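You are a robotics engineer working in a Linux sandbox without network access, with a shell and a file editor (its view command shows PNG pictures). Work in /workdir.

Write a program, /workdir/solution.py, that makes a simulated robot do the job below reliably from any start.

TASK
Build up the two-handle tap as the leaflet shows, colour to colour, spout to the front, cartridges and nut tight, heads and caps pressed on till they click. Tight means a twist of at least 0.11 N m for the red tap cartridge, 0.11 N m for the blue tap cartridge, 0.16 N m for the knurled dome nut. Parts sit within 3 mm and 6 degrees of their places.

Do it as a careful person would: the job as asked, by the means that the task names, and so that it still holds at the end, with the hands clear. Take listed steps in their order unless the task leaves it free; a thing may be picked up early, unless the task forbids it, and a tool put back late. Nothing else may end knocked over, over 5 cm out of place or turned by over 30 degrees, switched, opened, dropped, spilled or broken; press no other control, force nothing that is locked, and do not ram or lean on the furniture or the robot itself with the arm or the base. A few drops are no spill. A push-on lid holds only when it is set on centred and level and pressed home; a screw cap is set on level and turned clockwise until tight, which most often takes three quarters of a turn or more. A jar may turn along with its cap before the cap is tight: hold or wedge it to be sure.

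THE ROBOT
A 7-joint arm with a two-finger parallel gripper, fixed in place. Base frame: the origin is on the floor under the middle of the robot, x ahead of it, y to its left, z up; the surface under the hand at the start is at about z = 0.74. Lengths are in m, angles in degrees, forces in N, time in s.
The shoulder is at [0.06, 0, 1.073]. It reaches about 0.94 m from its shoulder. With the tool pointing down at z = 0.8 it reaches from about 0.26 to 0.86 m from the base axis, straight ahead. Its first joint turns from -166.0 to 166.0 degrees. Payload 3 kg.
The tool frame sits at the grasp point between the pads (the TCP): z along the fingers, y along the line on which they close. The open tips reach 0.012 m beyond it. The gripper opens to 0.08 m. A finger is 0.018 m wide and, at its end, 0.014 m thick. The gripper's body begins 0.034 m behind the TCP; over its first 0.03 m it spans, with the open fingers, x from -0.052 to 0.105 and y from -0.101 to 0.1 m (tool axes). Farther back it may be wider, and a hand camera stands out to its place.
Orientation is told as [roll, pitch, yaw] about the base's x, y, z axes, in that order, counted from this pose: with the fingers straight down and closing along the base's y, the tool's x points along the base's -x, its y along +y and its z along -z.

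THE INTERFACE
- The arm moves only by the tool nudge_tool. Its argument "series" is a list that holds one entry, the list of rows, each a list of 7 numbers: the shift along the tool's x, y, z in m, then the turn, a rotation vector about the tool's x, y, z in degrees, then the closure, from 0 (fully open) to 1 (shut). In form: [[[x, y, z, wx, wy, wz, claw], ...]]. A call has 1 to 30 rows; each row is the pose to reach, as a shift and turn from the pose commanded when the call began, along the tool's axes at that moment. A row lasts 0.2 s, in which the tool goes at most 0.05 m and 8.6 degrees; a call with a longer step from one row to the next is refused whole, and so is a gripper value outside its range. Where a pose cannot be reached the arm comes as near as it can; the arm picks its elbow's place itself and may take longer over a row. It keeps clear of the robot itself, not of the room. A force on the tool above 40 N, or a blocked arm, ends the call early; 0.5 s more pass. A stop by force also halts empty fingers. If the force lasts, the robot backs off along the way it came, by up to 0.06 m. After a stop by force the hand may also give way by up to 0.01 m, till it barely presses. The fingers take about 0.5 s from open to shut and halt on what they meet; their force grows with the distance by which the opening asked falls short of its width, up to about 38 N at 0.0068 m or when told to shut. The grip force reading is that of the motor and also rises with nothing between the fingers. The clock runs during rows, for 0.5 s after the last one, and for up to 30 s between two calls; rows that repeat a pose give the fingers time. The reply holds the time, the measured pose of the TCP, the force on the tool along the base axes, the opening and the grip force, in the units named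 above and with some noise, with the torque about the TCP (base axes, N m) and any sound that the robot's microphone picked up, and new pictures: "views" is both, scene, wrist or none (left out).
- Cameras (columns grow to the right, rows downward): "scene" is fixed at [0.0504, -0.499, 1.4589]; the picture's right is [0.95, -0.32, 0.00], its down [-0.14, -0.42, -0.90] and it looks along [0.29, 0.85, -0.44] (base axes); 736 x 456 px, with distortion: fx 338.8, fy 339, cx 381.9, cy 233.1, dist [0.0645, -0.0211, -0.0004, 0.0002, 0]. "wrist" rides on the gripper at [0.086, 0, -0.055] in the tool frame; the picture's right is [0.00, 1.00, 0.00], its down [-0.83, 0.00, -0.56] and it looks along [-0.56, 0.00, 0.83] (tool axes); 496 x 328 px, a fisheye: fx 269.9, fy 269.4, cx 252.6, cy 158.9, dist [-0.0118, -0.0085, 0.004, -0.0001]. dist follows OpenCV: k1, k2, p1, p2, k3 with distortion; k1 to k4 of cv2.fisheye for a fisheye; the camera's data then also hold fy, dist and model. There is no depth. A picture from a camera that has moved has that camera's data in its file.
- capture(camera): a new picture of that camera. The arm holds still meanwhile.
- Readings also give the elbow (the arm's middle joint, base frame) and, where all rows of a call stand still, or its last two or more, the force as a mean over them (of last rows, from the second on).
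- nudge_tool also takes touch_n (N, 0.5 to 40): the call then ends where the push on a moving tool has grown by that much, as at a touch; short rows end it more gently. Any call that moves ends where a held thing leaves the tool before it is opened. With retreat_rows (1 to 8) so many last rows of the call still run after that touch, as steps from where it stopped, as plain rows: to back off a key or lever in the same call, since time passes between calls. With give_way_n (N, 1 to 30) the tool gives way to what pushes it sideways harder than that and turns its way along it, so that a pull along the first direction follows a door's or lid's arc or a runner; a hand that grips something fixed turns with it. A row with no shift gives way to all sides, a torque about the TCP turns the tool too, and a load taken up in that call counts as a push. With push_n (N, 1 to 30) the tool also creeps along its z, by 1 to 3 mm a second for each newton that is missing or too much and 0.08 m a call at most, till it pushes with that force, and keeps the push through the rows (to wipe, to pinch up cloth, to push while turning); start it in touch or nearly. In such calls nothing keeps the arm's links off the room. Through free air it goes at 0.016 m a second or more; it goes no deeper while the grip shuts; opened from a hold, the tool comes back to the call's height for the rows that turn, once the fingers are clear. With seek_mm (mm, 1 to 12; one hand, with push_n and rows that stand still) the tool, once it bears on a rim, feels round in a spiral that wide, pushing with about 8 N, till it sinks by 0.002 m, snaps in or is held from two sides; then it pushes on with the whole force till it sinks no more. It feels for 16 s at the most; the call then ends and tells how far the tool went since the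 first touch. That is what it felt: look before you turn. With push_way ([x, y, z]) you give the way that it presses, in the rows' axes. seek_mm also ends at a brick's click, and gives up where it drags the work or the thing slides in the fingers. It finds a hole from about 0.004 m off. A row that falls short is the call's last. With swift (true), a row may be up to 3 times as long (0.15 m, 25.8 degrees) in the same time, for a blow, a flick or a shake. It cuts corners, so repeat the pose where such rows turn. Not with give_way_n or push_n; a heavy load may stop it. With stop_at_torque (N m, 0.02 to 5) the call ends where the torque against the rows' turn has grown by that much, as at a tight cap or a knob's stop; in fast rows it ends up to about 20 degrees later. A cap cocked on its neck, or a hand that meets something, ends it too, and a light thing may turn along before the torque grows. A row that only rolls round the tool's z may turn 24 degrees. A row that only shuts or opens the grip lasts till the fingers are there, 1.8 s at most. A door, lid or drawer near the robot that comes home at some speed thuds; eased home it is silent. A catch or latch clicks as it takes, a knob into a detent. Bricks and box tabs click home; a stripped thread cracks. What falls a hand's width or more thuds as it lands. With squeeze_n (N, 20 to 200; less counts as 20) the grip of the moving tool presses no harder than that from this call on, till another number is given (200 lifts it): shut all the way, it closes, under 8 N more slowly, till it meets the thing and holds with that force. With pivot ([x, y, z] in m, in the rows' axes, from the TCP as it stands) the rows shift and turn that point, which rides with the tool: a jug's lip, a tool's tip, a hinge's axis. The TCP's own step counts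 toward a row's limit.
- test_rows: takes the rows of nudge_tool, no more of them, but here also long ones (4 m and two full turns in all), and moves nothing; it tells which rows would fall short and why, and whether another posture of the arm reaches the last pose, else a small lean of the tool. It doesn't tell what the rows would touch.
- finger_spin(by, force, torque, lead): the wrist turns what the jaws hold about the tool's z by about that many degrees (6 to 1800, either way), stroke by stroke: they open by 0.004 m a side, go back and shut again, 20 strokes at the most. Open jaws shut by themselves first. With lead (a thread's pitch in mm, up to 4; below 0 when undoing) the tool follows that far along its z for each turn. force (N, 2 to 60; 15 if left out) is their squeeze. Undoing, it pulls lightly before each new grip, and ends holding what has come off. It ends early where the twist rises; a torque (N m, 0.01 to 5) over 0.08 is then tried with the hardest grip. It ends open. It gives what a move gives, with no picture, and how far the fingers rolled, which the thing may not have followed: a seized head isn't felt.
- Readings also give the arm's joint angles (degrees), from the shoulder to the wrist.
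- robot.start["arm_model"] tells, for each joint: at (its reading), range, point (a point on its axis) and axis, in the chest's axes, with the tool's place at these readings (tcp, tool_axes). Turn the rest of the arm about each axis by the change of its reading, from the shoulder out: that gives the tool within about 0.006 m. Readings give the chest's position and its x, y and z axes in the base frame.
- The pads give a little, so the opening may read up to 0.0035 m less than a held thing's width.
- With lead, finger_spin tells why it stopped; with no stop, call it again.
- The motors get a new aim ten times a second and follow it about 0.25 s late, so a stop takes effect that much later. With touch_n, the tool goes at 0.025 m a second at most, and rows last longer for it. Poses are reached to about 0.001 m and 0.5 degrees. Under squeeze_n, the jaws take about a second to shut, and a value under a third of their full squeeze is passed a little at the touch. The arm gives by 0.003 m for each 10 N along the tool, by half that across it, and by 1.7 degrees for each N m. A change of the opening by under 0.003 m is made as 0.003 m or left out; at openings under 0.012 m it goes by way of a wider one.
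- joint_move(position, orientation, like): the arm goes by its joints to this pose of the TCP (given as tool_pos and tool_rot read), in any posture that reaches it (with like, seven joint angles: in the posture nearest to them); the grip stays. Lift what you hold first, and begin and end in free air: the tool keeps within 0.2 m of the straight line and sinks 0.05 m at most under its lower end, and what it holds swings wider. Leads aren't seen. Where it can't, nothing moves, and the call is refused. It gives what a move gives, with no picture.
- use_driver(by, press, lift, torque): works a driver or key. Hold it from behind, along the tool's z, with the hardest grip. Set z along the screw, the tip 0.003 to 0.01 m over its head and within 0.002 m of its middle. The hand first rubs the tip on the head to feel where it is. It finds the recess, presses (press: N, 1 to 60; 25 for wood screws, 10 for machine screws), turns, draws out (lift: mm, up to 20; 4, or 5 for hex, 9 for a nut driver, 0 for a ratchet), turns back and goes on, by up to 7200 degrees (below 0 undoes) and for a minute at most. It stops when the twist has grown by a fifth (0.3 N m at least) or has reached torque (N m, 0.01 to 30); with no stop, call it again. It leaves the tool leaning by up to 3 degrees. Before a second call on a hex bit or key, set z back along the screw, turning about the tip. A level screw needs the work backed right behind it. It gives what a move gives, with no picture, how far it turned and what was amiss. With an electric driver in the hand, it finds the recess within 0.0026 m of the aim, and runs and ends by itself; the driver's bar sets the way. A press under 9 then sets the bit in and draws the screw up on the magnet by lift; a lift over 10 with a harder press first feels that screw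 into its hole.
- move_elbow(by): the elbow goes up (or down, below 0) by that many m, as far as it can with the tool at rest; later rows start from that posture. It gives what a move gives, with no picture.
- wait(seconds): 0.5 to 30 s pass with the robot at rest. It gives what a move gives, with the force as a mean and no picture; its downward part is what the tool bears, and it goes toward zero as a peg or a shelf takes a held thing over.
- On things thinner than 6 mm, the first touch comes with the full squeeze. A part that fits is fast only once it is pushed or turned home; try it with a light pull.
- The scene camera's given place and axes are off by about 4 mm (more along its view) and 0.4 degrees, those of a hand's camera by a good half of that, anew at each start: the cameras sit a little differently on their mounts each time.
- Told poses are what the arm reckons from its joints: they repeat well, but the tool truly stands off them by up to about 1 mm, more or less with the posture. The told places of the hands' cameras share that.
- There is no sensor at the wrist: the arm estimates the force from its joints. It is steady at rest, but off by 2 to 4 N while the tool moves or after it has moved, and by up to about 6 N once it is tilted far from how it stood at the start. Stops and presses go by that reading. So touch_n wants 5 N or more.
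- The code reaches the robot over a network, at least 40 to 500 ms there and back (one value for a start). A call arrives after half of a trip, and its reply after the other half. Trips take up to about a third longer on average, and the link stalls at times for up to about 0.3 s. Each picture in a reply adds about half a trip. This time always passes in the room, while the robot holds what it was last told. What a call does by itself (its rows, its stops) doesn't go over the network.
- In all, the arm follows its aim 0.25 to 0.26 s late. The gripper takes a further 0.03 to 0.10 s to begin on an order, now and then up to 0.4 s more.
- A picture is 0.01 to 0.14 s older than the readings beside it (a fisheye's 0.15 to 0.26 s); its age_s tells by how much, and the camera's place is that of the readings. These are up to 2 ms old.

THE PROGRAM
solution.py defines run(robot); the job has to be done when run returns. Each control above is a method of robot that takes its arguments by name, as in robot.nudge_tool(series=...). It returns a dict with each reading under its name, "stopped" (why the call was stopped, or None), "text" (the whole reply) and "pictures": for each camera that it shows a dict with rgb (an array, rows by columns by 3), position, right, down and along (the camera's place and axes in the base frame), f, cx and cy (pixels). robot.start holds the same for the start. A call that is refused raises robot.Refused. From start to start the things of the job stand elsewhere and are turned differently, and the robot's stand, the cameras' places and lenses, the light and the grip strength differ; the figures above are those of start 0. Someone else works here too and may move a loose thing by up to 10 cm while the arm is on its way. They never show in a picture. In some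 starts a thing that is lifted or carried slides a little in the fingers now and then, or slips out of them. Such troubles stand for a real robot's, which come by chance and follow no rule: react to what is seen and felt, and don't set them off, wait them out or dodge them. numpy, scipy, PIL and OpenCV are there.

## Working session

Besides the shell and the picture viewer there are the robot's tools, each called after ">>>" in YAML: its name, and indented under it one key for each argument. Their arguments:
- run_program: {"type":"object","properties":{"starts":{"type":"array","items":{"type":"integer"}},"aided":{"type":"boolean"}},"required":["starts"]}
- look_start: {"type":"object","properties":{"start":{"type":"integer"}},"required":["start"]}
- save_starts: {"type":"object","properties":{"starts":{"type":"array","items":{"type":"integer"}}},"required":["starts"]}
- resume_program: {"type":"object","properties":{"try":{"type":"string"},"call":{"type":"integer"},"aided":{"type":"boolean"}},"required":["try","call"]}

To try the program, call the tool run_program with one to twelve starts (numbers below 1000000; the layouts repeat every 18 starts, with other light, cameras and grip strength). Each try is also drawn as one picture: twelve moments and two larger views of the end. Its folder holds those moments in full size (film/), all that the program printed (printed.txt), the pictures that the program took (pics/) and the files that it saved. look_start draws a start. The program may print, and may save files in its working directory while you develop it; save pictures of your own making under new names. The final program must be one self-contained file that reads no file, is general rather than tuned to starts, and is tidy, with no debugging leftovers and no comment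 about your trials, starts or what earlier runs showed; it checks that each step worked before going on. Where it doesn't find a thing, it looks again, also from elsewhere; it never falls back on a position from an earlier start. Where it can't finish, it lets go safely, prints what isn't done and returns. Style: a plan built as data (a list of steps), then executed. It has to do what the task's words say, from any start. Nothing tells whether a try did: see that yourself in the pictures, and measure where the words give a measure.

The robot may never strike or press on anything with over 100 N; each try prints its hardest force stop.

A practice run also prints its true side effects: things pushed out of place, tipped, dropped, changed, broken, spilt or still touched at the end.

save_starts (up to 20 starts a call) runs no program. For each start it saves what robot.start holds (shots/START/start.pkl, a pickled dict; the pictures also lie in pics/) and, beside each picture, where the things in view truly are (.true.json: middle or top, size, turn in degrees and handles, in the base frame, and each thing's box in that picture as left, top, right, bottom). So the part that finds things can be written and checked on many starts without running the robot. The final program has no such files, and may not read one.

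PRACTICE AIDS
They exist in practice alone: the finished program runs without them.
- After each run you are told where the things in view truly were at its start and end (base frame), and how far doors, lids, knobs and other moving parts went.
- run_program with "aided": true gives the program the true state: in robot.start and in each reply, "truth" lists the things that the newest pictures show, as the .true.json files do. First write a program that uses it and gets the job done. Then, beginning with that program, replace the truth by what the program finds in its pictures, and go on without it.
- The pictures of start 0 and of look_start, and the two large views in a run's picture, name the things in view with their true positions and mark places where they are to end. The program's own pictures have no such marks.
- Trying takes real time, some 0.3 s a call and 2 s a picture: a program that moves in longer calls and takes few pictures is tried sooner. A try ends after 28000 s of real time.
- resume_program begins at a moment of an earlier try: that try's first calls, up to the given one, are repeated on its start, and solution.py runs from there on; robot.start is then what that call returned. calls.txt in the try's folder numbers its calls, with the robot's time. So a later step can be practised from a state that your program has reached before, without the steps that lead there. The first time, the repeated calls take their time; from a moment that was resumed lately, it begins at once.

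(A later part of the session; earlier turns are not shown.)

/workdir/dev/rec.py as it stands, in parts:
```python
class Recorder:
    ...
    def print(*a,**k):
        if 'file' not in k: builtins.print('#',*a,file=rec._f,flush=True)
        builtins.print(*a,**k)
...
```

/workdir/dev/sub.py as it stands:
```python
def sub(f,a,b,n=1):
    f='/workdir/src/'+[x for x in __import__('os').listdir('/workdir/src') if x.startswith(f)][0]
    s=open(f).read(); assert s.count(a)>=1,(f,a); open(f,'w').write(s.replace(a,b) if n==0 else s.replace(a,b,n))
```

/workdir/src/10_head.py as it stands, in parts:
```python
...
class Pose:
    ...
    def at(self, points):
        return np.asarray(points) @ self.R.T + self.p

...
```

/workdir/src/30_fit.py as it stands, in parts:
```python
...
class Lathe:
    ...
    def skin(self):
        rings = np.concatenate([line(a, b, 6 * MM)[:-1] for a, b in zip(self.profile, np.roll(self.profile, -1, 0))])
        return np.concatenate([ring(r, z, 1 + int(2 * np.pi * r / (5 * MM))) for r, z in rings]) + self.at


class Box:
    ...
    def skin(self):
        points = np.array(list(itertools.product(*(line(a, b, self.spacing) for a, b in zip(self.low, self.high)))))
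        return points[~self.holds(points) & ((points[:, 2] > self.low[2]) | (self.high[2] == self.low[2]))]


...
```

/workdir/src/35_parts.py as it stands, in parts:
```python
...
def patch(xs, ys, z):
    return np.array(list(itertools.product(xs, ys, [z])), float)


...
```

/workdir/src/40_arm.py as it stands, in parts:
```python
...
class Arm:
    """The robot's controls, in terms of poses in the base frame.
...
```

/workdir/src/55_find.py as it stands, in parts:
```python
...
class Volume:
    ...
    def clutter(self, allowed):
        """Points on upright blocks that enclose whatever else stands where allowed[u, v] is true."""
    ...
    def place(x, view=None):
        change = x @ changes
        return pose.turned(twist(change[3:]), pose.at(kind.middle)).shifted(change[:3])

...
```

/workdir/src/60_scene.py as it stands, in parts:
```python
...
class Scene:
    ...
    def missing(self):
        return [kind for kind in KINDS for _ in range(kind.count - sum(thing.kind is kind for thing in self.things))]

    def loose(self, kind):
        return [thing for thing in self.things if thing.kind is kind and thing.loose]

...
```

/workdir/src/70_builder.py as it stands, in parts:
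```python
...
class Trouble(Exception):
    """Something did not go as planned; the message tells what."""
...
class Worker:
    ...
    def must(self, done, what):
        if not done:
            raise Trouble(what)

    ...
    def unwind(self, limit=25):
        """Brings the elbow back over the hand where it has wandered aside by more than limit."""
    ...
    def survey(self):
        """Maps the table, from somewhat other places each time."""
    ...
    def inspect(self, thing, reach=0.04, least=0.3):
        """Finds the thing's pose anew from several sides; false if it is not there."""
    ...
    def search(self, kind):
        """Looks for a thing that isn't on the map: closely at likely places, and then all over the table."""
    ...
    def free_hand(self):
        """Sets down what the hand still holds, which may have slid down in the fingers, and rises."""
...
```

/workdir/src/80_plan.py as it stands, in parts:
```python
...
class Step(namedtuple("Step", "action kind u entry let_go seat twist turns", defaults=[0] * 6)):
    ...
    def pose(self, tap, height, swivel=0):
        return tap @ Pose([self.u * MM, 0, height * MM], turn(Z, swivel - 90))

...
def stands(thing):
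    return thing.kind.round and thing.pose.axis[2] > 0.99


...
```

```bash
cd /workdir; cp -r src old/src_g; cat src/20_view.py src/30_fit.py src/50_tap.py; awk 'length>120{n++} END{print n}' src/*.py; cat dev/sub.py
```

```text
# ---------------------------------------------------------------- pictures

def ramp(x, zero, one):
    return np.clip((x - zero) / (one - zero), 0, 1)


def sample(image, px):
    """Bilinear samples of an image at an array of pixel places; zero outside it."""
    flat = np.asarray(px, np.float32).reshape(-1, 2)
    rows = np.full((-(-len(flat) // 1024) * 1024, 2), -9, np.float32)
    rows[:len(flat)] = flat
    out = cv2.remap(image, rows.reshape(-1, 1024, 2), None, cv2.INTER_LINEAR)
    return out.reshape(len(rows), -1)[:len(flat)].reshape(px.shape[:-1] + image.shape[2:])


def edge_worth(strength):
    """From 0 for picture grain to 1 for a clear edge."""
    return strength ** 2 / (strength ** 2 + 0.16 ** 2)


def finger_hulls(width):
    """Corner points of the convex pieces of both fingers, in the tool frame."""
    levels = [(0.0115, 0.0, 0.0145), (-0.0055, 0.0, 0.0145), (-0.0055, 0.007, 0.015),
              (-0.021, 0.015, 0.027), (-0.04, 0.012, 0.027)]
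    return [np.array([[x, side * (width / 2 + y), z] for z, *ys in pair for y in ys
                      for x in (-0.0095, 0.0095)])
            for side in (-1, 1) for pair in (levels[0:2], levels[2:4], levels[3:5])]


class Camera:
    """What is learnt about a camera: its true pose in its told frame and how it shows the table."""

    def __init__(self, mount=Pose(), table_tint=(-0.1, 0.04)):
        self.mount, self.table_tint = mount, table_tint


class View:
    """A picture with its camera, and the tool pose and opening where it comes from the hand."""

    def __init__(self, picture, camera=Camera(), tool=None, width=0.08):
        self.picture, self.rgb, self.camera, self.tool, self.width = picture, picture["rgb"], camera, tool, width
        u, _, vt = np.linalg.svd(np.array([picture[k] for k in ("right", "down", "along")]).T)
        self.told = Pose(picture["position"], u @ vt)
        self.pose = self.told @ camera.mount
        self.focal = np.array([picture["f"], picture.get("fy", picture["f"])])
        self.centre = np.array([picture["cx"], picture["cy"]])
        self.fisheye = picture.get("model") == "fisheye"
        k = list(picture.get("dist", [0] * 5))
        self.lens = k[:4] if self.fisheye else [k[0], k[1], k[4], 0]
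        self.cache = {}

    def through(self, camera):
        return View(self.picture, camera, self.tool, self.width)

    def stretch(self, t):
        k, t2 = self.lens, t * t
        return 1 + t2 * (k[0] + t2 * (k[1] + t2 * (k[2] + t2 * k[3])))

    def project(self, points, pose=None):
        q = (pose or self.pose).local(points)
        r = np.hypot(q[..., 0], q[..., 1]) + 1e-12
        t = np.arctan2(r, q[..., 2])
        t = np.minimum(t, 1.7) if self.fisheye else np.tan(np.minimum(t, 1.02))
        return q[..., :2] * (t * self.stretch(t) / r)[..., None] * self.focal + self.centre

    def ray(self, px):
        m = (np.asarray(px, float) - self.centre) / self.focal
        t = bent = np.linalg.norm(m, axis=-1, keepdims=True) + 1e-12
        for _ in range(6):
            t = bent / self.stretch(t)
        t = t if self.fisheye else np.arctan(t)
        return np.concatenate([m / bent * np.sin(t), np.cos(t)], -1) @ self.pose.R.T

    def on_level(self, px, z):
        d = self.ray(px)
        return self.pose.p + d * (z - self.pose.p[2]) / np.minimum(d[..., 2:], -1e-6)

    def layer(self, name):
        """A map over the picture: 'free' (not the hand), 'tone', 'edges', 'tint' or a colour."""
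        if name not in self.cache:
            makers = {"free": self.free_map, "tone": self.tone_map, "edges": self.edge_maps, "tint": self.tint_map}
            self.cache.update(makers.get(name, self.colour_maps)())
        return self.cache[name]

    def read(self, name, points):
        return sample(self.layer(name), self.project(points))

    def free_map(self):
        free = np.ones(self.rgb.shape[:2], np.uint8)
        if self.tool is not None:
            body = np.array([[x, y, -0.033] for y in np.linspace(-0.1, 0.1, 21) for x in (-0.02, 0.02)])
            pieces = finger_hulls(self.width) + [body[i:i + 4] for i in range(0, 40, 2)]
            for piece in pieces:
                px = self.project(self.tool.at(piece)).round().astype(np.int32)
                cv2.fillConvexPoly(free, cv2.convexHull(px), 0)
            free[self.rgb.max(2) == 0] = 0
        free = cv2.erode(free, np.ones((5, 5), np.uint8), borderValue=0)
        return {"free": free.astype(np.float32)}

    def tone_map(self):
        r, g, b = np.log(cv2.GaussianBlur(self.rgb.astype(np.float32), (0, 0), 0.6) + 25).transpose(2, 0, 1)
        return {"tone": np.dstack([0.3 * r + 0.5 * g + 0.2 * b, 1.3 * (r - b), 1.0 * (2 * g - r - b)])}

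    def edge_maps(self):
        """How clear an edge runs near each pixel, for normals in steps of an eighth of a half turn."""
        across, down = (cv2.Sobel(self.layer("tone"), -1, k, 1 - k) / 4 for k in (1, 0))
        worths = [edge_worth(np.linalg.norm(across * np.cos(t) + down * np.sin(t), axis=-1)) * self.layer("free")
                  for t in np.arange(8) * np.pi / 8]
        return {"edges": np.stack([cv2.GaussianBlur(w, (0, 0), 1.2) - 0.7 * cv2.GaussianBlur(w, (0, 0), 5) for w in worths])}

    def tint_map(self):
        """Warmth, greenness and brightness; the first two hardly change with shade."""
        r, g, b = np.log(cv2.GaussianBlur(self.rgb.astype(np.float32), (0, 0), 0.7) + 8).transpose(2, 0, 1)
        return {"tint": np.dstack([r - b, 2 * g - r - b, (r + g + b) / 3])}

    def colour_maps(self):
        warm, green, bright = (self.layer("tint") - [*self.camera.table_tint, 0]).transpose(2, 0, 1)
        maps = {"table": ramp(np.hypot(warm, green), 0.2, 0.09),
                "grey": ramp(warm, 0.08, 0.2) * ramp(warm, 0.58, 0.44) * ramp(abs(green), 0.3, 0.15),
                "wood": ramp(warm, 0.42, 0.56) * ramp(warm, 1.25, 1.0) * ramp(abs(green - 0.1), 0.28, 0.16),
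                "brass": ramp(warm, 0.9, 1.2) * ramp(green, 0.25, 0.45),
                "red": ramp(warm, 0.4, 0.7) * ramp(green, -0.2, -0.5),
                "blue": ramp(warm, -0.18, -0.4) * ramp(green, -0.2, -0.1),
                "dark": ramp(bright - np.percentile(bright, 70), -0.45, -0.8) * ramp(abs(warm - 0.15), 0.5, 0.3)}
        return {name: m.astype(np.float32) for name, m in maps.items()}

    def blobs(self, name, least=3):
        """Pixel centres of the patches of one colour."""
        mask = self.layer(name) * self.layer("free") > 0.5
        _, _, stats, centres = cv2.connectedComponentsWithStats(mask.astype(np.uint8))
        return centres[1:][stats[1:, cv2.CC_STAT_AREA] >= least]

    def edge_profiles(self, points, tangents, reach):
        """Edge strength across the projected model edges, in half-pixel steps.

        Returns the pixel places, their normals, the strengths and which points can be seen.
        """
        px = self.project(points)
        along = unit(self.project(points + 1e-4 * tangents) - px)
        normal = along[:, ::-1] * [1, -1]
        steps = np.arange(-reach - 1, reach + 1.01, 0.5)
        line = px[:, None] + steps[:, None] * normal[:, None]
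        tone = sum(sample(self.layer("tone"), line + k * along[:, None]) for k in (-1, 0, 1)) / 3
        free = sample(self.layer("free"), line)
        strength = np.linalg.norm(tone[:, 4:] - tone[:, :-4], axis=-1)
        strength *= (free[:, 4:] > 0.99) & (free[:, :-4] > 0.99)
        middle = len(steps) // 2
        return px, normal, strength, free[:, middle - 3:middle + 4].min(1) > 0.99


# ---------------------------------------------------------------- shapes and their fit to pictures

def ring(radius, z, count):
    t = np.linspace(0, 2 * np.pi, count, endpoint=False)
    return np.stack([radius * np.cos(t), radius * np.sin(t), z + 0 * t], 1)


def line(a, b, spacing):
    return np.linspace(a, b, 2 + int(np.linalg.norm(np.subtract(b, a)) / spacing))


class Lathe:
    """A turned solid. profile is a closed polygon of (radius, height); rims and walls are the
    corners and sides of it, by number, that show as edges; marks are further painted circles."""

    GRID = 0.25 * MM

    def __init__(self, profile, rims, walls, marks=(), at=(0, 0, 0)):
        self.profile, self.at = np.array(profile) * MM, np.array(at) * MM
        self.circles = [self.profile[i] for i in rims] + [np.array(m) * MM for m in marks]
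        self.walls = [self.profile[[i, (i + 1) % len(profile)]] for i in walls]
        self.radius, self.height = self.profile.max(0)
        cells = (self.profile / self.GRID).round().astype(np.int32)
        solid = np.zeros(cells.max(0)[::-1] + 3, np.uint8)
        cv2.fillPoly(solid, [cells], 1)
        self.solid = cv2.erode(solid, np.ones((3, 3), np.uint8)).astype(bool)

    def holds(self, points):
        q = points - self.at
        r = np.minimum(np.hypot(q[..., 0], q[..., 1]) / self.GRID + 0.5, self.solid.shape[1] - 1)
        z = np.clip(q[..., 2] / self.GRID + 0.5, -1, self.solid.shape[0] - 1)
        return self.solid[np.floor(z).astype(int), r.astype(int)]

    def outline(self, eye):
        """Points and tangents of all edges for an eye at this place, hidden ones included."""
        eye, points, tangents = eye - self.at, [], []
        for r, z in self.circles:
            points.append(ring(r, z, max(16, int(2 * np.pi * r / (1.8 * MM)))))
            tangents.append(np.cross(Z, points[-1]) / r)
        for (r0, z0), (r1, z1) in self.walls:
            cosine = (r0 + (eye[2] - z0) * (r1 - r0) / (z1 - z0)) / (np.hypot(*eye[:2]) + 1e-9)
            if abs(cosine) >= 1:
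                continue
            count = max(1, int(np.hypot(r1 - r0, z1 - z0) / (1.5 * MM)))
            for t in np.arctan2(eye[1], eye[0]) + np.array([-1, 1]) * np.arccos(cosine):
                a, b = (np.array([r * np.cos(t), r * np.sin(t), z]) for r, z in ((r0, z0), (r1, z1)))
                points.append(a + (b - a) * ((np.arange(count) + 0.5) / count)[:, None])
                tangents.append(np.tile(unit(b - a), (count, 1)))
        return np.concatenate(points) + self.at, np.concatenate(tangents)

    def skin(self):
        rings = np.concatenate([line(a, b, 6 * MM)[:-1] for a, b in zip(self.profile, np.roll(self.profile, -1, 0))])
        return np.concatenate([ring(r, z, 1 + int(2 * np.pi * r / (5 * MM))) for r, z in rings]) + self.at


class Box:
    """A block between two corners; one without height is a painted patch."""

    def __init__(self, low, high, spacing=5):
        self.low, self.high, self.spacing = np.array(low) * MM, np.array(high) * MM, spacing * MM
        corners = np.unique(list(itertools.product(*zip(self.low, self.high))), axis=0)
        edges = [line(a, b, 0.6 * self.spacing)[1:-1] for a, b in itertools.combinations(corners, 2)
                 if np.sum(a != b) == 1 and np.linalg.norm(b - a) > 1.5 * self.spacing]
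        self.points = np.concatenate(edges)
        self.tangents = np.concatenate([np.tile(unit(edge[-1] - edge[0]), (len(edge), 1)) for edge in edges])

    def holds(self, points):
        return np.all((points > self.low + 0.2 * MM) & (points < self.high - 0.2 * MM), -1)

    def outline(self, eye):
        return self.points, self.tangents

    def skin(self):
        points = np.array(list(itertools.product(*(line(a, b, self.spacing) for a, b in zip(self.low, self.high)))))
        return points[~self.holds(points) & ((points[:, 2] > self.low[2]) | (self.high[2] == self.low[2]))]


class Tube:
    """A round tube along a line of points."""

    def __init__(self, path, radius):
        path, self.radius = np.array(path) * MM, radius * MM
        self.segments = list(zip(path[:-1], path[1:]))

    def holds(self, points):
        inside = np.zeros(points.shape[:-1], bool)
        for a, b in self.segments:
            t = np.clip((points - a) @ (b - a) / np.sum((b - a) ** 2), 0, 1)
            inside |= np.linalg.norm(points - a - t[..., None] * (b - a), axis=-1) < self.radius - 0.4 * MM
        return inside

    def outline(self, eye):
        points, tangents = [], []
        for a, b in self.segments:
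            count = max(1, int(np.linalg.norm(b - a) / (2 * MM)))
            middle = a + (b - a) * ((np.arange(count) + 0.5) / count)[:, None]
            aside = self.radius * unit(np.cross(b - a, eye - middle))
            points += [middle + aside, middle - aside]
            tangents.append(np.tile(unit(b - a), (2 * count, 1)))
        return np.concatenate(points), np.concatenate(tangents)

    def skin(self):
        return np.concatenate([at + ring(self.radius, 0, 10) @ swing(Z, b - a).T
                               for a, b in self.segments for at in line(a, b, 6 * MM)])


class Shape:
    """A rigid thing made of pieces that may hide each other."""

    STEPS = np.geomspace(0.8, 70, 26)[:, None] * MM

    def __init__(self, *pieces):
        self.pieces = pieces
        self.skin = np.concatenate([piece.skin() for piece in pieces])

    def edges(self, view, pose):
        """Points and tangents, in the shape's own frame, of the edges that the view can show."""
        eye = pose.local(view.pose.p)
        points, tangents = map(np.concatenate, zip(*(piece.outline(eye) for piece in self.pieces)))
        sight = unit(eye - points)
        rays = points[:, None] + sight[:, None] * self.STEPS
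        seen = ~np.any([piece.holds(rays).any(1) for piece in self.pieces], 0)
        seen &= np.abs(np.sum(sight * tangents, 1)) < 0.97
        return points[seen], tangents[seen]


class Mirror(Shape):
    """A chrome turned thing. It shows only where it mirrors the room and not the table, so the mirrored horizon is its edge.

    facets are the (radius, height) and the slope of the normal, in degrees, along its outside.
    """

    AROUND = ring(1, 0, 60)

    def __init__(self, piece, facets):
        super().__init__(piece)
        radius, height, slope = np.transpose(facets)[..., None, None]
        self.points = (radius * self.AROUND + height * Z) * MM
        self.normals = np.cos(np.radians(slope)) * self.AROUND + np.sin(np.radians(slope)) * Z

    def edges(self, view, pose):
        sight = unit(pose.local(view.pose.p) - self.points)
        rise = (2 * np.maximum(dot(sight, self.normals), 0)[..., None] * self.normals - sight) @ pose.R[2] + 0.08
        grid = np.dstack([rise, self.points])
        steps = np.diff(grid, axis=0, append=grid[-1:]), np.roll(grid, -1, 1) - grid
        points, tangents = [], []
        for step, other in itertools.permutations(steps):
            crossed = rise * (rise + step[..., 0]) < 0
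            step, other = step[crossed], other[crossed]
            points.append((grid[crossed] - step * (rise[crossed] / step[:, 0])[:, None])[:, 1:])
            tangents.append(unit((other * step[:, :1] - step * other[:, :1])[:, 1:] / MM ** 2))
        return tuple(map(np.concatenate, zip((np.concatenate(points), np.concatenate(tangents)), super().edges(view, pose))))


def agreement(shape, pose, view):
    """How well the shape's edges show in the view (0 to 1), and the share of them that is in sight."""
    points, tangents = shape.edges(view, pose)
    _, _, strength, seen = view.edge_profiles(pose.at(points), tangents @ pose.R.T, 3)
    if seen.sum() < 8:
        return 0.0, 0.0
    worth = edge_worth(strength[seen])
    on, off = worth[:, 5:8].max(1), np.minimum(worth[:, :2].max(1), worth[:, -2:].max(1))
    return float(np.mean(on - 0.5 * off)), float(seen.mean())


def fit(shape, views, place, spread, reaches=(4, 3, 2, 1.5, 1.5)):
    """Parameters x with which the shape at place(x, view) lies best on the pictures' edges.

    spread is the size that each parameter is expected to have; reaches are the widths, in
    pixels, in which edges are looked for, round by round.
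    """
    spread = np.asarray(spread, float)
    x = np.zeros(len(spread))
    for reach in reaches:
        slopes, gaps, weights = [], [], []
        for view in views:
            pose = place(x, view)
            points, tangents = shape.edges(view, pose)
            px, normal, strength, seen = view.edge_profiles(pose.at(points), tangents @ pose.R.T, reach + 0.5)
            offsets = np.linspace(-reach - 0.5, reach + 0.5, strength.shape[1])
            left, mid, right = strength[:, :-2], strength[:, 1:-1], strength[:, 2:]
            merit = (mid >= left) * (mid > right) * edge_worth(mid / 2) * np.exp(-(offsets[1:-1] / reach) ** 2)
            pick = np.arange(len(px)), merit.argmax(1)
            bend = np.minimum(left[pick] - 2 * mid[pick] + right[pick], -1e-6)
            gaps.append(offsets[1:-1][pick[1]] + np.clip(0.25 * (left[pick] - right[pick]) / bend, -0.25, 0.25))
            weights.append(edge_worth(mid[pick]) * (merit[pick] > 0) * seen)
            moved = [view.project(place(x + 0.01 * step, view).at(points)) for step in np.diag(spread)]
            slopes.append(np.stack([np.sum((m - px) * normal, 1) * 100 for m in moved], 1))
        slope, gap, weight = map(np.concatenate, (slopes, gaps, weights))
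        step = np.zeros(len(x))
        for _ in range(5):
            w = weight / (1 + ((gap - slope @ step) / (0.33 * reach)) ** 2)
            step = np.linalg.solve(slope.T * w @ slope + np.eye(len(x)), slope.T @ (w * gap) - x / spread)
        x = x + step * spread
    return x


# ---------------------------------------------------------------- finding the tap

def tap_colour_spots():
    """(colour, weight, points in the tap's frame) by which the bare tap is known."""
    turns = np.arange(4) * np.pi / 2
    spots = [("brass", 1.0, [(u + 12 * np.cos(t), 12 * np.sin(t), z) for t in turns for z in (49, 57)])
             for u in (-90, 90)]
    spots += [("brass", 1.5, [(a, a, z) for a in (-4, 4) for z in (54, 69, 84, 99)]),
              ("red", 1.0, [(-90 + u, -37, 18) for u in (-12, 0, 12)]),
              ("blue", 0.7, [(90 + u, -37, 18) for u in (-12, 0, 12)]),
              ("dark", 1.0, [(u, -43, 18) for u in (-130, -50, -20, 20, 50, 130)]
               + [(u, v, 18) for u in (-133, 133) for v in (-20, 20)])]
    return [(colour, weight, np.array(points) * MM) for colour, weight, points in spots]


def guess_tap(views):
    """Rough poses of the tap from its colours, each with its merit, the best first."""
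    spots = tap_colour_spots()
    maps = [{colour: cv2.GaussianBlur(cv2.dilate(view.layer(colour), np.ones((3, 3))), (0, 0), 1)
             for colour, _, _ in spots} for view in views]

    def merit(tries):
        c, s = np.cos(tries[:, 2:]), np.sin(tries[:, 2:])
        total = np.zeros((len(views), len(tries)))
        for colour, weight, points in spots:
            u, v, z = points.T
            places = np.stack([tries[:, :1] + c * u - s * v, tries[:, 1:2] + s * u + c * v, TABLE + z + 0 * c], -1)
            for i, view in enumerate(views):
                total[i] += weight * sample(maps[i][colour], view.project(places)).mean(1)
        return (total.max(0) + total.sum(0)) / 2

    seeds = np.concatenate([view.on_level(view.blobs("brass"), TABLE + 0.05) for view in views])
    tries = np.array([(x - u * np.cos(t), y - u * np.sin(t), t) for x, y, _ in seeds if np.hypot(x, y) < 1.1
                      for u in (-0.09, 0.09) for t in np.radians(np.arange(0, 360, 4))])
    if not len(tries):
        return []
    tries = tries[np.argsort(-merit(tries))[:20]]
    moves = np.array(list(itertools.product((-1, 0, 1), repeat=3))) * [MM, MM, 0.01]
    for size in (8, 4, 4, 2, 2, 1, 1):
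        near = tries[:, None] + size * moves
        tries = near[np.arange(len(near)), merit(near.reshape(-1, 3)).reshape(len(near), -1).argmax(1)]
    found = []
    for worth, (x, y, t) in sorted(zip(merit(tries), tries.tolist()), reverse=True):
        pose = Pose([x, y, TABLE], turn(Z, np.degrees(t)))
        if all(np.linalg.norm(pose.at(0.1 * X) - other.at(0.1 * X)) > 0.04 for _, other in found):
            found.append((worth, pose))
    return found


def calibrate(views, guess):
    """The tap's pose and the hand's camera, from views of the tap, and the worst agreement."""
    def mount_of(x):
        return Pose(x[4:7], twist(x[7:10]))

    def tap_of(x):
        return guess.turned(twist(x[3] * Z)).shifted(x[:3])

    def place(x, view):
        return view.pose @ (view.told @ mount_of(x)).inverse() @ tap_of(x)

    spread = [0.005, 0.005, 0.001, 0.02, 0.003, 0.003, 0.004, 0.005, 0.005, 0.005]
    results = []
    for reaches in ((10, 7, 5, 3, 2, 1.5, 1.5, 1.5), (5, 5, 4, 3, 2, 1.5, 1.5, 1.5)):
        x = fit(TAP, views, place, spread, reaches)
        results.append((min(agreement(TAP, place(x, view), view)[0] for view in views), x))
    worst, x = max(results, key=lambda result: result[0])
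    before = tap_of(x).at(np.array(list(itertools.product(np.arange(-0.2, 0.2, 0.01), np.arange(-0.2, -0.06, 0.01), [0]))))
    tints = np.concatenate([view.read("tint", before)[view.read("free", before) > 0.99] for view in views])
    return tap_of(x), Camera(mount_of(x), np.median(tints, 0)[:2]), worst
27
def sub(f,a,b,n=1):
    f='/workdir/src/'+[x for x in __import__('os').listdir('/workdir/src') if x.startswith(f)][0]
    s=open(f).read(); assert s.count(a)>=1,(f,a); open(f,'w').write(s.replace(a,b) if n==0 else s.replace(a,b,n))
```

```bash
cd /workdir; for s in 13 15 17 12; do echo == $s; grep -E "^#" runs/049_start$s/trace.txt | grep -vE "HELD|>> (unwind|let_go|take)" | tail -45 | cut -c1-150; done | head -220
```

```text
== 13
#   inspect shroud n2 0.27 tilt 101 at [-392. -131.   18.] true 0 off 332
# >> inspect shroud   [2852s]
# >> survey [2852s]
# Setback: no shroud is in sight.
# >> free_hand [2909s]
# >> survey [2910s]
# >> lay shroud@90 [2950s]
# >> insert shroud@90 [2950s]
# >> search  [2950s]
# >> inspect shroud   [2950s]
#   inspect shroud n3 0.25 tilt 0 at [-201.   26.   32.] true 0 off 119
# >> inspect shroud   [2976s]
#   inspect shroud n4 0.23 tilt 96 at [-484.   43.   23.] true 180 off 326
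# >> inspect shroud   [3005s]
#   inspect shroud n4 0.29 tilt 88 at [-393. -127.   18.] true 0 off 332
# >> inspect shroud   [3033s]
#   inspect shroud n2 0.29 tilt 180 at [-524.  -45.   16.] true 180 off 398
# >> inspect shroud   [3051s]
#   inspect shroud n2 0.34 tilt 17 at [-489. -129.   24.] true 180 off 418 WRONG
# >> inspect shroud   [3079s]
#   inspect shroud n4 0.29 tilt 0 at [-399. -128.   16.] true 0 off 339
# >> inspect shroud   [3109s]
#   inspect shroud n2 0.27 tilt 93 at [-397. -126.   23.] true 0 off 334
# >> inspect shroud   [3124s]
#   inspect shroud n4 0.27 tilt 98 at [-396. -128.   17.] true 0 off 336
# >> inspect shroud   [3149s]
#   inspect shroud n2 0.27 tilt 100 at [-392. -131.   20.] true 0 off 333
# >> inspect shroud   [3164s]
# >> survey [3164s]
# Setback: no shroud is in sight.
# Giving up, as a step went wrong 7 times. Not done:
#   lay: shroud
#   lay: glide ring
#   clear front: spout
#   lay: spout
#   square spout: spout
#   lay: glide ring
#   screw on: dome nut
#   square spout: spout
#   click on: red head
#   click on: blue head
#   click on: red cap
#   click on: blue cap
# >> retreat [3227s]
# >> free_hand [3227s]
== 15
#   inspect red cap n4 0.57 tilt 0 at [-28. -80.   7.] true 0 off 1
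# >> stage red cap red cap@-90  [1989s]
# >> shove red cap  [1999s]
# Setback: the red cap can't be gripped where it lies.
# >> free_hand [2018s]
# >> survey [2027s]
# >> click_on red cap@-90 [2071s]
# >> insert red cap@-90 [2071s]
# >> inspect red cap [2071s]
#   inspect red cap n4 0.55 tilt 0 at [-28. -80.   7.] true 0 off 1
# >> stage red cap red cap@-90  [2090s]
# >> shove red cap  [2093s]
# Setback: the red cap can't be gripped where it lies.
# >> free_hand [2121s]
# >> survey [2131s]
# >> click_on red cap@-90 [2166s]
# >> insert red cap@-90 [2166s]
# >> inspect red cap [2166s]
#   inspect red cap n4 0.57 tilt 0 at [-28. -80.   7.] true 0 off 1
# >> stage red cap red cap@-90  [2187s]
# >> shove red cap  [2190s]
# Setback: the red cap can't be gripped where it lies.
# >> free_hand [2209s]
# >> survey [2218s]
# >> click_on red cap@-90 [2258s]
# >> insert red cap@-90 [2258s]
# >> inspect red cap [2258s]
#   inspect red cap n4 0.55 tilt 0 at [-28. -80.   7.] true 0 off 1
# >> stage red cap red cap@-90  [2275s]
# >> shove red cap  [2278s]
# Setback: the red cap can't be gripped where it lies.
# >> free_hand [2289s]
# >> survey [2298s]
# >> click_on red cap@-90 [2335s]
# >> insert red cap@-90 [2335s]
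# >> inspect red cap [2335s]
#   inspect red cap n4 0.57 tilt 0 at [-28. -80.   7.] true 0 off 1
# >> stage red cap red cap@-90  [2358s]
# >> shove red cap  [2362s]
# Setback: the red cap can't be gripped where it lies.
# Giving up, as a step went wrong 7 times. Not done:
#   click on: red cap
#   click on: blue cap
# >> retreat [2376s]
# >> free_hand [2376s]
== 17
# >> lay shroud@-90 [1081s]
# >> insert shroud@-90 [1081s]
# >> inspect shroud [1081s]
#   inspect shroud n4 0.50 tilt 0 at [-220. -100.   16.] true 0 off 1
# Setback: the hand met something on its way down.
# >> free_hand [1133s]
#   SLID valve shroud call 773 [-0.74  0.56  2.44] 23 w 0.0393
#   SLID valve shroud call 774 [ -0.8   -0.12 -25.86] 1 w 0.0393
# >> put_down   [1138s]
# >> survey [1158s]
# >> lay shroud@-90 [1200s]
# >> insert shroud@-90 [1200s]
# >> inspect shroud [1200s]
#   inspect shroud n4 0.51 tilt 0 at [-219.  -99.   16.] true 0 off 1
# Setback: the hand met something on its way down.
# >> free_hand [1253s]
#   SLID valve shroud call 858 [-0.05 -0.89  1.84] 23 w 0.0393
#   SLID valve shroud call 859 [  0.22  -0.27 -25.36] 0 w 0.0393
# >> put_down   [1259s]
#   SLID valve shroud call 863 [ -0.35   0.18 -28.86] 0 w 0.0394
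# >> survey [1281s]
# >> lay shroud@-90 [1329s]
# >> insert shroud@-90 [1329s]
# >> inspect shroud [1329s]
#   inspect shroud n4 0.51 tilt 0 at [-219.  -99.   16.] true 0 off 1
# Setback: the hand met something on its way down.
# Giving up, as a step went wrong 7 times. Not done:
#   lay: shroud
#   lay: shroud
#   lay: glide ring
#   clear front: spout
#   lay: spout
#   square spout: spout
#   lay: glide ring
#   screw on: dome nut
#   square spout: spout
#   click on: red head
#   click on: blue head
#   click on: red cap
#   click on: blue cap
# >> retreat [1383s]
# >> free_hand [1383s]
#   SLID valve shroud call 943 [-0.91 -0.29  1.84] 23 w 0.0393
#   SLID valve shroud call 944 [ -0.2   -0.21 -26.06] 0 w 0.0393
# >> put_down   [1388s]
== 12
# >> inspect shroud   [1904s]
#   inspect shroud n2 0.43 tilt 91 at [-422.  193.   20.] true 90 off 2
# >> inspect shroud [1926s]
#   inspect shroud n1 0.33 tilt 91 at [-423.  193.   19.] true 90 off 2
# >> turn_over shroud [1942s]
# >> shove shroud  [1961s]
# Setback: the shroud can't be gripped where it lies.
# >> free_hand [1963s]
# >> survey [1965s]
# >> lay shroud@-90 [2025s]
# >> insert shroud@-90 [2025s]
# >> search  [2025s]
# >> inspect shroud   [2025s]
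#   inspect shroud n2 0.42 tilt 92 at [-423.  193.   20.] true 90 off 1
# >> inspect shroud [2039s]
# >> search  [2039s]
# >> inspect shroud   [2039s]
#   inspect shroud n2 0.43 tilt 91 at [-423.  193.   20.] true 90 off 2
# >> inspect shroud [2058s]
# >> search  [2058s]
# >> inspect shroud   [2058s]
#   inspect shroud n2 0.36 tilt 96 at [-425.  196.   17.] true 90 off 6
# >> inspect shroud   [2083s]
#   inspect shroud n3 0.43 tilt 91 at [-423.  193.   20.] true 90 off 1
# >> inspect shroud [2125s]
#   inspect shroud n1 0.33 tilt 91 at [-423.  193.   20.] true 90 off 2
# >> turn_over shroud [2145s]
# >> shove shroud  [2163s]
# Setback: the shroud can't be gripped where it lies.
# Giving up, as a step went wrong 7 times. Not done:
#   lay: shroud
#   lay: shroud
#   lay: glide ring
#   clear front: spout
#   lay: spout
#   square spout: spout
#   lay: glide ring
#   screw on: dome nut
#   square spout: spout
#   click on: red head
#   click on: blue head
#   click on: red cap
#   click on: blue cap
# >> retreat [2167s]
# >> free_hand [2167s]
```

```bash
cd /workdir/dev; cat > e1.py <<'EOF'
from sub import sub
sub('40','''        self.joints = reply["joint angles"]
''','''        self.joints, self.time = reply["joint angles"], reply["time"]
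''')
sub('60','''    falls tells, for each kind of thing that may have fallen, where the hand was at that time.
''','''    falls tells, for each kind of thing that may have fallen, where the hand was at that time;
    searched are the places where the thing that is missing now was looked for in vain.
''')
sub('60','''        self.clutter, self.falls = np.zeros((0, 3)), {}
''','''        self.clutter, self.falls, self.searched = np.zeros((0, 3)), {}, []
''')
sub('60','''        """Places at which a thing that isn't on the map may lie: where it fell, and the clutter."""
        start = self.falls.get(kind, self.tap.p)
        places = [start] * (kind in self.falls)
        for point in sorted(self.clutter, key=lambda point: np.linalg.norm(point - start)):
            if all(np.linalg.norm((point - place)[:2]) > 0.08 for place in places):
                places.append(point)
        return [np.array([*place[:2], self.tap.p[2]]) for place in places[:10]]
''','''        """Places at which a thing that isn't on the map may lie: where it fell, the clutter, the open table."""
        start = self.falls.get(kind, self.tap.p)
        table = self.tap.at(patch(np.arange(-0.45, 0.46, 0.05), np.arange(-0.3, 0.26, 0.05), 0))
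        table = table[np.min([(table - point) @ normal for point, normal in self.sides], 0) > 0.04]
        rated = [(np.linalg.norm(point - start) + extra, point)
                 for points, extra in ((self.clutter, 0), (table, 0.25)) for point in points]
        places = [start] * (kind in self.falls)
        for _, point in sorted(rated, key=lambda place: place[0]):
            if all(np.linalg.norm((point - place)[:2]) > 0.085 for place in places + self.searched):
                places.append(point)
        return [np.array([*place[:2], self.tap.p[2]]) for place in places[:8]]
''')
sub('70','''    load is the thing in the hand and hold its pose in the tool frame.
''','''    load is the thing in the hand and hold its pose in the tool frame; no search goes on after the deadline.
''')
sub('70','''        self.arm, self.scene, self.load, self.hold, self.surveys = Arm(robot), None, None, None, 0
''','''        self.arm, self.scene, self.load, self.hold = Arm(robot), None, None, None
        self.surveys, self.deadline = 0, np.inf
''')
sub('70','''        views, reach = [], reach + thing.kind.size
''','''        self.must(self.arm.time < self.deadline, f"the {thing.kind.name} takes too long to find")
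        views, reach = [], reach + thing.kind.size
''')
sub('70','''            if self.inspect(thing, 0.09, 0.38):
                thing.views = []
                scene.clutter = scene.clutter[cKDTree(thing.skin[:, :2]).query(scene.clutter[:, :2])[0] > 0.012]
                scene.things.append(thing)
                scene.falls.setdefault(kind, place)
                return
''','''            if self.inspect(thing, 0.09, 0.38) and len(thing.views) > 1:
                thing.views = []
                scene.clutter = scene.clutter[cKDTree(thing.skin[:, :2]).query(scene.clutter[:, :2])[0] > 0.012]
                scene.things.append(thing)
                scene.falls[kind] = thing.middle
                return
            scene.searched.append(place)
''')
sub('80','''    EASY, TRIES = 5.5, 7
''','''    EASY, TRIES, PATIENCE = 5.5, 7, 1300
''')
sub('80','''        scene, kind = self.scene, step.kind
        if not scene.loose(kind):
            self.search(kind)
        for _ in range(12):
            things = sorted(scene.loose(kind), key=lambda thing: (not stands(thing), not thing.views))
''','''        scene, kind, seat = self.scene, step.kind, step.pose(self.scene.tap, step.seat)
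        if kind in scene.missing():
            self.search(kind)
        for _ in range(12):
            in_the_way = [thing for thing in scene.loose(kind) if np.linalg.norm((thing.middle - seat.p)[:2]) < 0.04]
            things = sorted(in_the_way or scene.loose(kind), key=lambda thing: (not stands(thing), not thing.views))
''')
sub('80','''        for attempt in range(self.TRIES):
            try:
                if attempt:
                    self.free_hand()
                    self.survey()
                self.unwind()
                return getattr(self, step.action)(step)
            except (Trouble, self.arm.robot.Refused) as trouble:
                print(f"Setback: {trouble}.")
                self.scene.mishaps.append(self.arm.tool)
        raise Trouble(f"a step went wrong {self.TRIES} times")
''','''        self.deadline, self.scene.searched = self.arm.time + self.PATIENCE, []
        for attempt in range(self.TRIES):
            try:
                if attempt:
                    self.free_hand()
                    self.survey()
                self.unwind()
                return getattr(self, step.action)(step)
            except self.faults as trouble:
                print(f"Setback: {trouble}.")
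                self.scene.mishaps.append(self.arm.tool)
            if self.arm.time > self.deadline:
                break
        raise Trouble("a step keeps going wrong")
''')
sub('80','''    except (Trouble, robot.Refused) as trouble:
''','''    except builder.faults as trouble:
''')
sub('70','''        self.surveys, self.deadline = 0, np.inf
''','''        self.surveys, self.deadline = 0, np.inf
        self.faults = Trouble, robot.Refused, ValueError, IndexError, cv2.error
''')
sub('70','''contextlib.suppress(Trouble, self.arm.robot.Refused)''','''contextlib.suppress(*self.faults)''')
sub('70','''    load is the thing in the hand and hold its pose in the tool frame; no search goes on after the deadline.
''','''    load is the thing in the hand and hold its pose in the tool frame. No search goes on after the deadline.
    faults are the errors that a mishap or a senseless picture may raise.
''')
EOF
python e1.py; cd ..; awk 'length>120{print FILENAME":"FNR": "$0}' src/*.py
```

```text
src/20_view.py:110:         return {"edges": np.stack([cv2.GaussianBlur(w, (0, 0), 1.2) - 0.7 * cv2.GaussianBlur(w, (0, 0), 5) for w in worths])}
src/30_fit.py:129:     """A chrome turned thing. It shows only where it mirrors the room and not the table, so the mirrored horizon is its edge.
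src/30_fit.py:153:         return tuple(map(np.concatenate, zip((np.concatenate(points), np.concatenate(tangents)), super().edges(view, pose))))
src/35_parts.py:90:     [("grey", 1.5, stack(ring(3, 20, 3), ring(11, 20, 9))), ("dark", -0.5, ring(3, 24, 4)), ("grey", -0.5, ring(22, 20, 12))])
src/35_parts.py:94: CARTRIDGE_SHAPE = Shape(Lathe([(0, 0), (9.3, 0), (9.3, 13.5), (12, 13.5), (12, 16), (10.3, 16), (10.3, 29.5), (7.1, 29.5),
src/35_parts.py:116:     [rest for way in ((0, 0, 14), (12, 0, 4), (17, 0, 18), (14, 25, 8, 20), (14, -25, 8, 20), (2, 80, 12, 24), (2, -80, 12, 24))
src/35_parts.py:126:     [("wood", 1.5, stack(patch([-23, 23], range(0, 101, 33), 12), patch([-23, 23], [-35, -70], 12), patch([-15, 15], [-85, -100], 44))),
src/40_arm.py:41:     degrees = np.hypot(np.degrees(np.linalg.norm(lean_b - lean_a)), yaw_b - yaw_a) * (1 + 0.2 * np.linalg.norm(lean_a + lean_b))
src/50_tap.py:69:     before = tap_of(x).at(np.array(list(itertools.product(np.arange(-0.2, 0.2, 0.01), np.arange(-0.2, -0.06, 0.01), [0]))))
src/55_find.py:62:         count, labels, stats, _ = cv2.connectedComponentsWithStats(cv2.morphologyEx(plan, cv2.MORPH_CLOSE, np.ones((5, 5))))
src/55_find.py:67:                 outline = max(cv2.findContours((labels == k).astype(np.uint8), cv2.RETR_EXTERNAL, cv2.CHAIN_APPROX_NONE)[0], key=len)
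src/65_grips.py:37:         way, skew, pitch, aside = combinations([-1, 1], [-0.12, 0, 0.12], np.radians(range(-30, 31, 5)), range(-6, 7, 3))
src/65_grips.py:59:                     CARTRIDGE[hue]: [waist(18, 29.5, 21, slides=(0, 2, 4)), waist(31, 40, 14.2, slides=(0, 2), rough=True),
src/65_grips.py:222:     for yaw, pitch, roll in itertools.product(range(0, 360, 15 if thing.level else 90), (0, 10, -10, -20, -30, -42, -55),
src/65_grips.py:228:         options += [(strain(point - toe, R) + abs(roll) / 20 + k / 3, Pose(point - toe, R)) for k, point in enumerate(points)]
src/65_grips.py:248:                 if all(obstacles.hand_gap(tool.shifted(shift), 0.0) >= 0 for shift in path) and reachable(tool.shifted(path[-1])):
src/70_builder.py:194:         ways = [zip(transfers(thing, goals, self.scene.obstacles([thing]), rough), itertools.repeat(thing)) for thing in things]
src/70_builder.py:219:                   and arm.move(tool, step=3 * MM, touch_n=TOUCH), f"the fingers met something over the {thing.kind.name}")
src/70_builder.py:239:             self.arm.move(over_table(tool.raised(-deeper), self.scene.tap.p[2] - 2 * MM), step=3 * MM, touch_n=TOUCH - 2)
src/70_builder.py:266:                 places.setdefault((*goal.pose.at(thing.kind.middle).round(3), *goal.pose.axis.round(2)), []).append(goal)
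src/70_builder.py:320:             tools = [(goal.cost, goal.pose @ self.hold.inverse()) for goal in spots(scene, thing, thing.pose.R, obstacles)]
src/80_plan.py:13:         return [Goal(0, self.pose(tap, self.let_go, swivel)) for swivel in range(0, 360, 10 if self.kind.round else 360)]
src/80_plan.py:119:         """A pose of the hand on the axis of the step's seated part, and the arc that it can turn clockwise from there."""
src/80_plan.py:123:             tools = [Pose(seat.at(height * Z), hand(out + middle + arc / 2 - yaw, pitch)) for yaw in range(0, arc + 1, 10)]
src/80_plan.py:127:             if cost < np.inf and all(obstacles.hand_gap(tool, opening) > 0 for tool in tools) and self.arm.can(*tools[::3]):
src/80_plan.py:170:         poses = [(thing.pose @ start).turned(turn(Z, -arc * t)).raised(-sink * t) for t in np.linspace(0, 1, 1 + rows * arc // pace)]
src/80_plan.py:185:         """Turns the part down stroke by stroke, and on till it is tight; the fingers slip long before a thread gives."""
```

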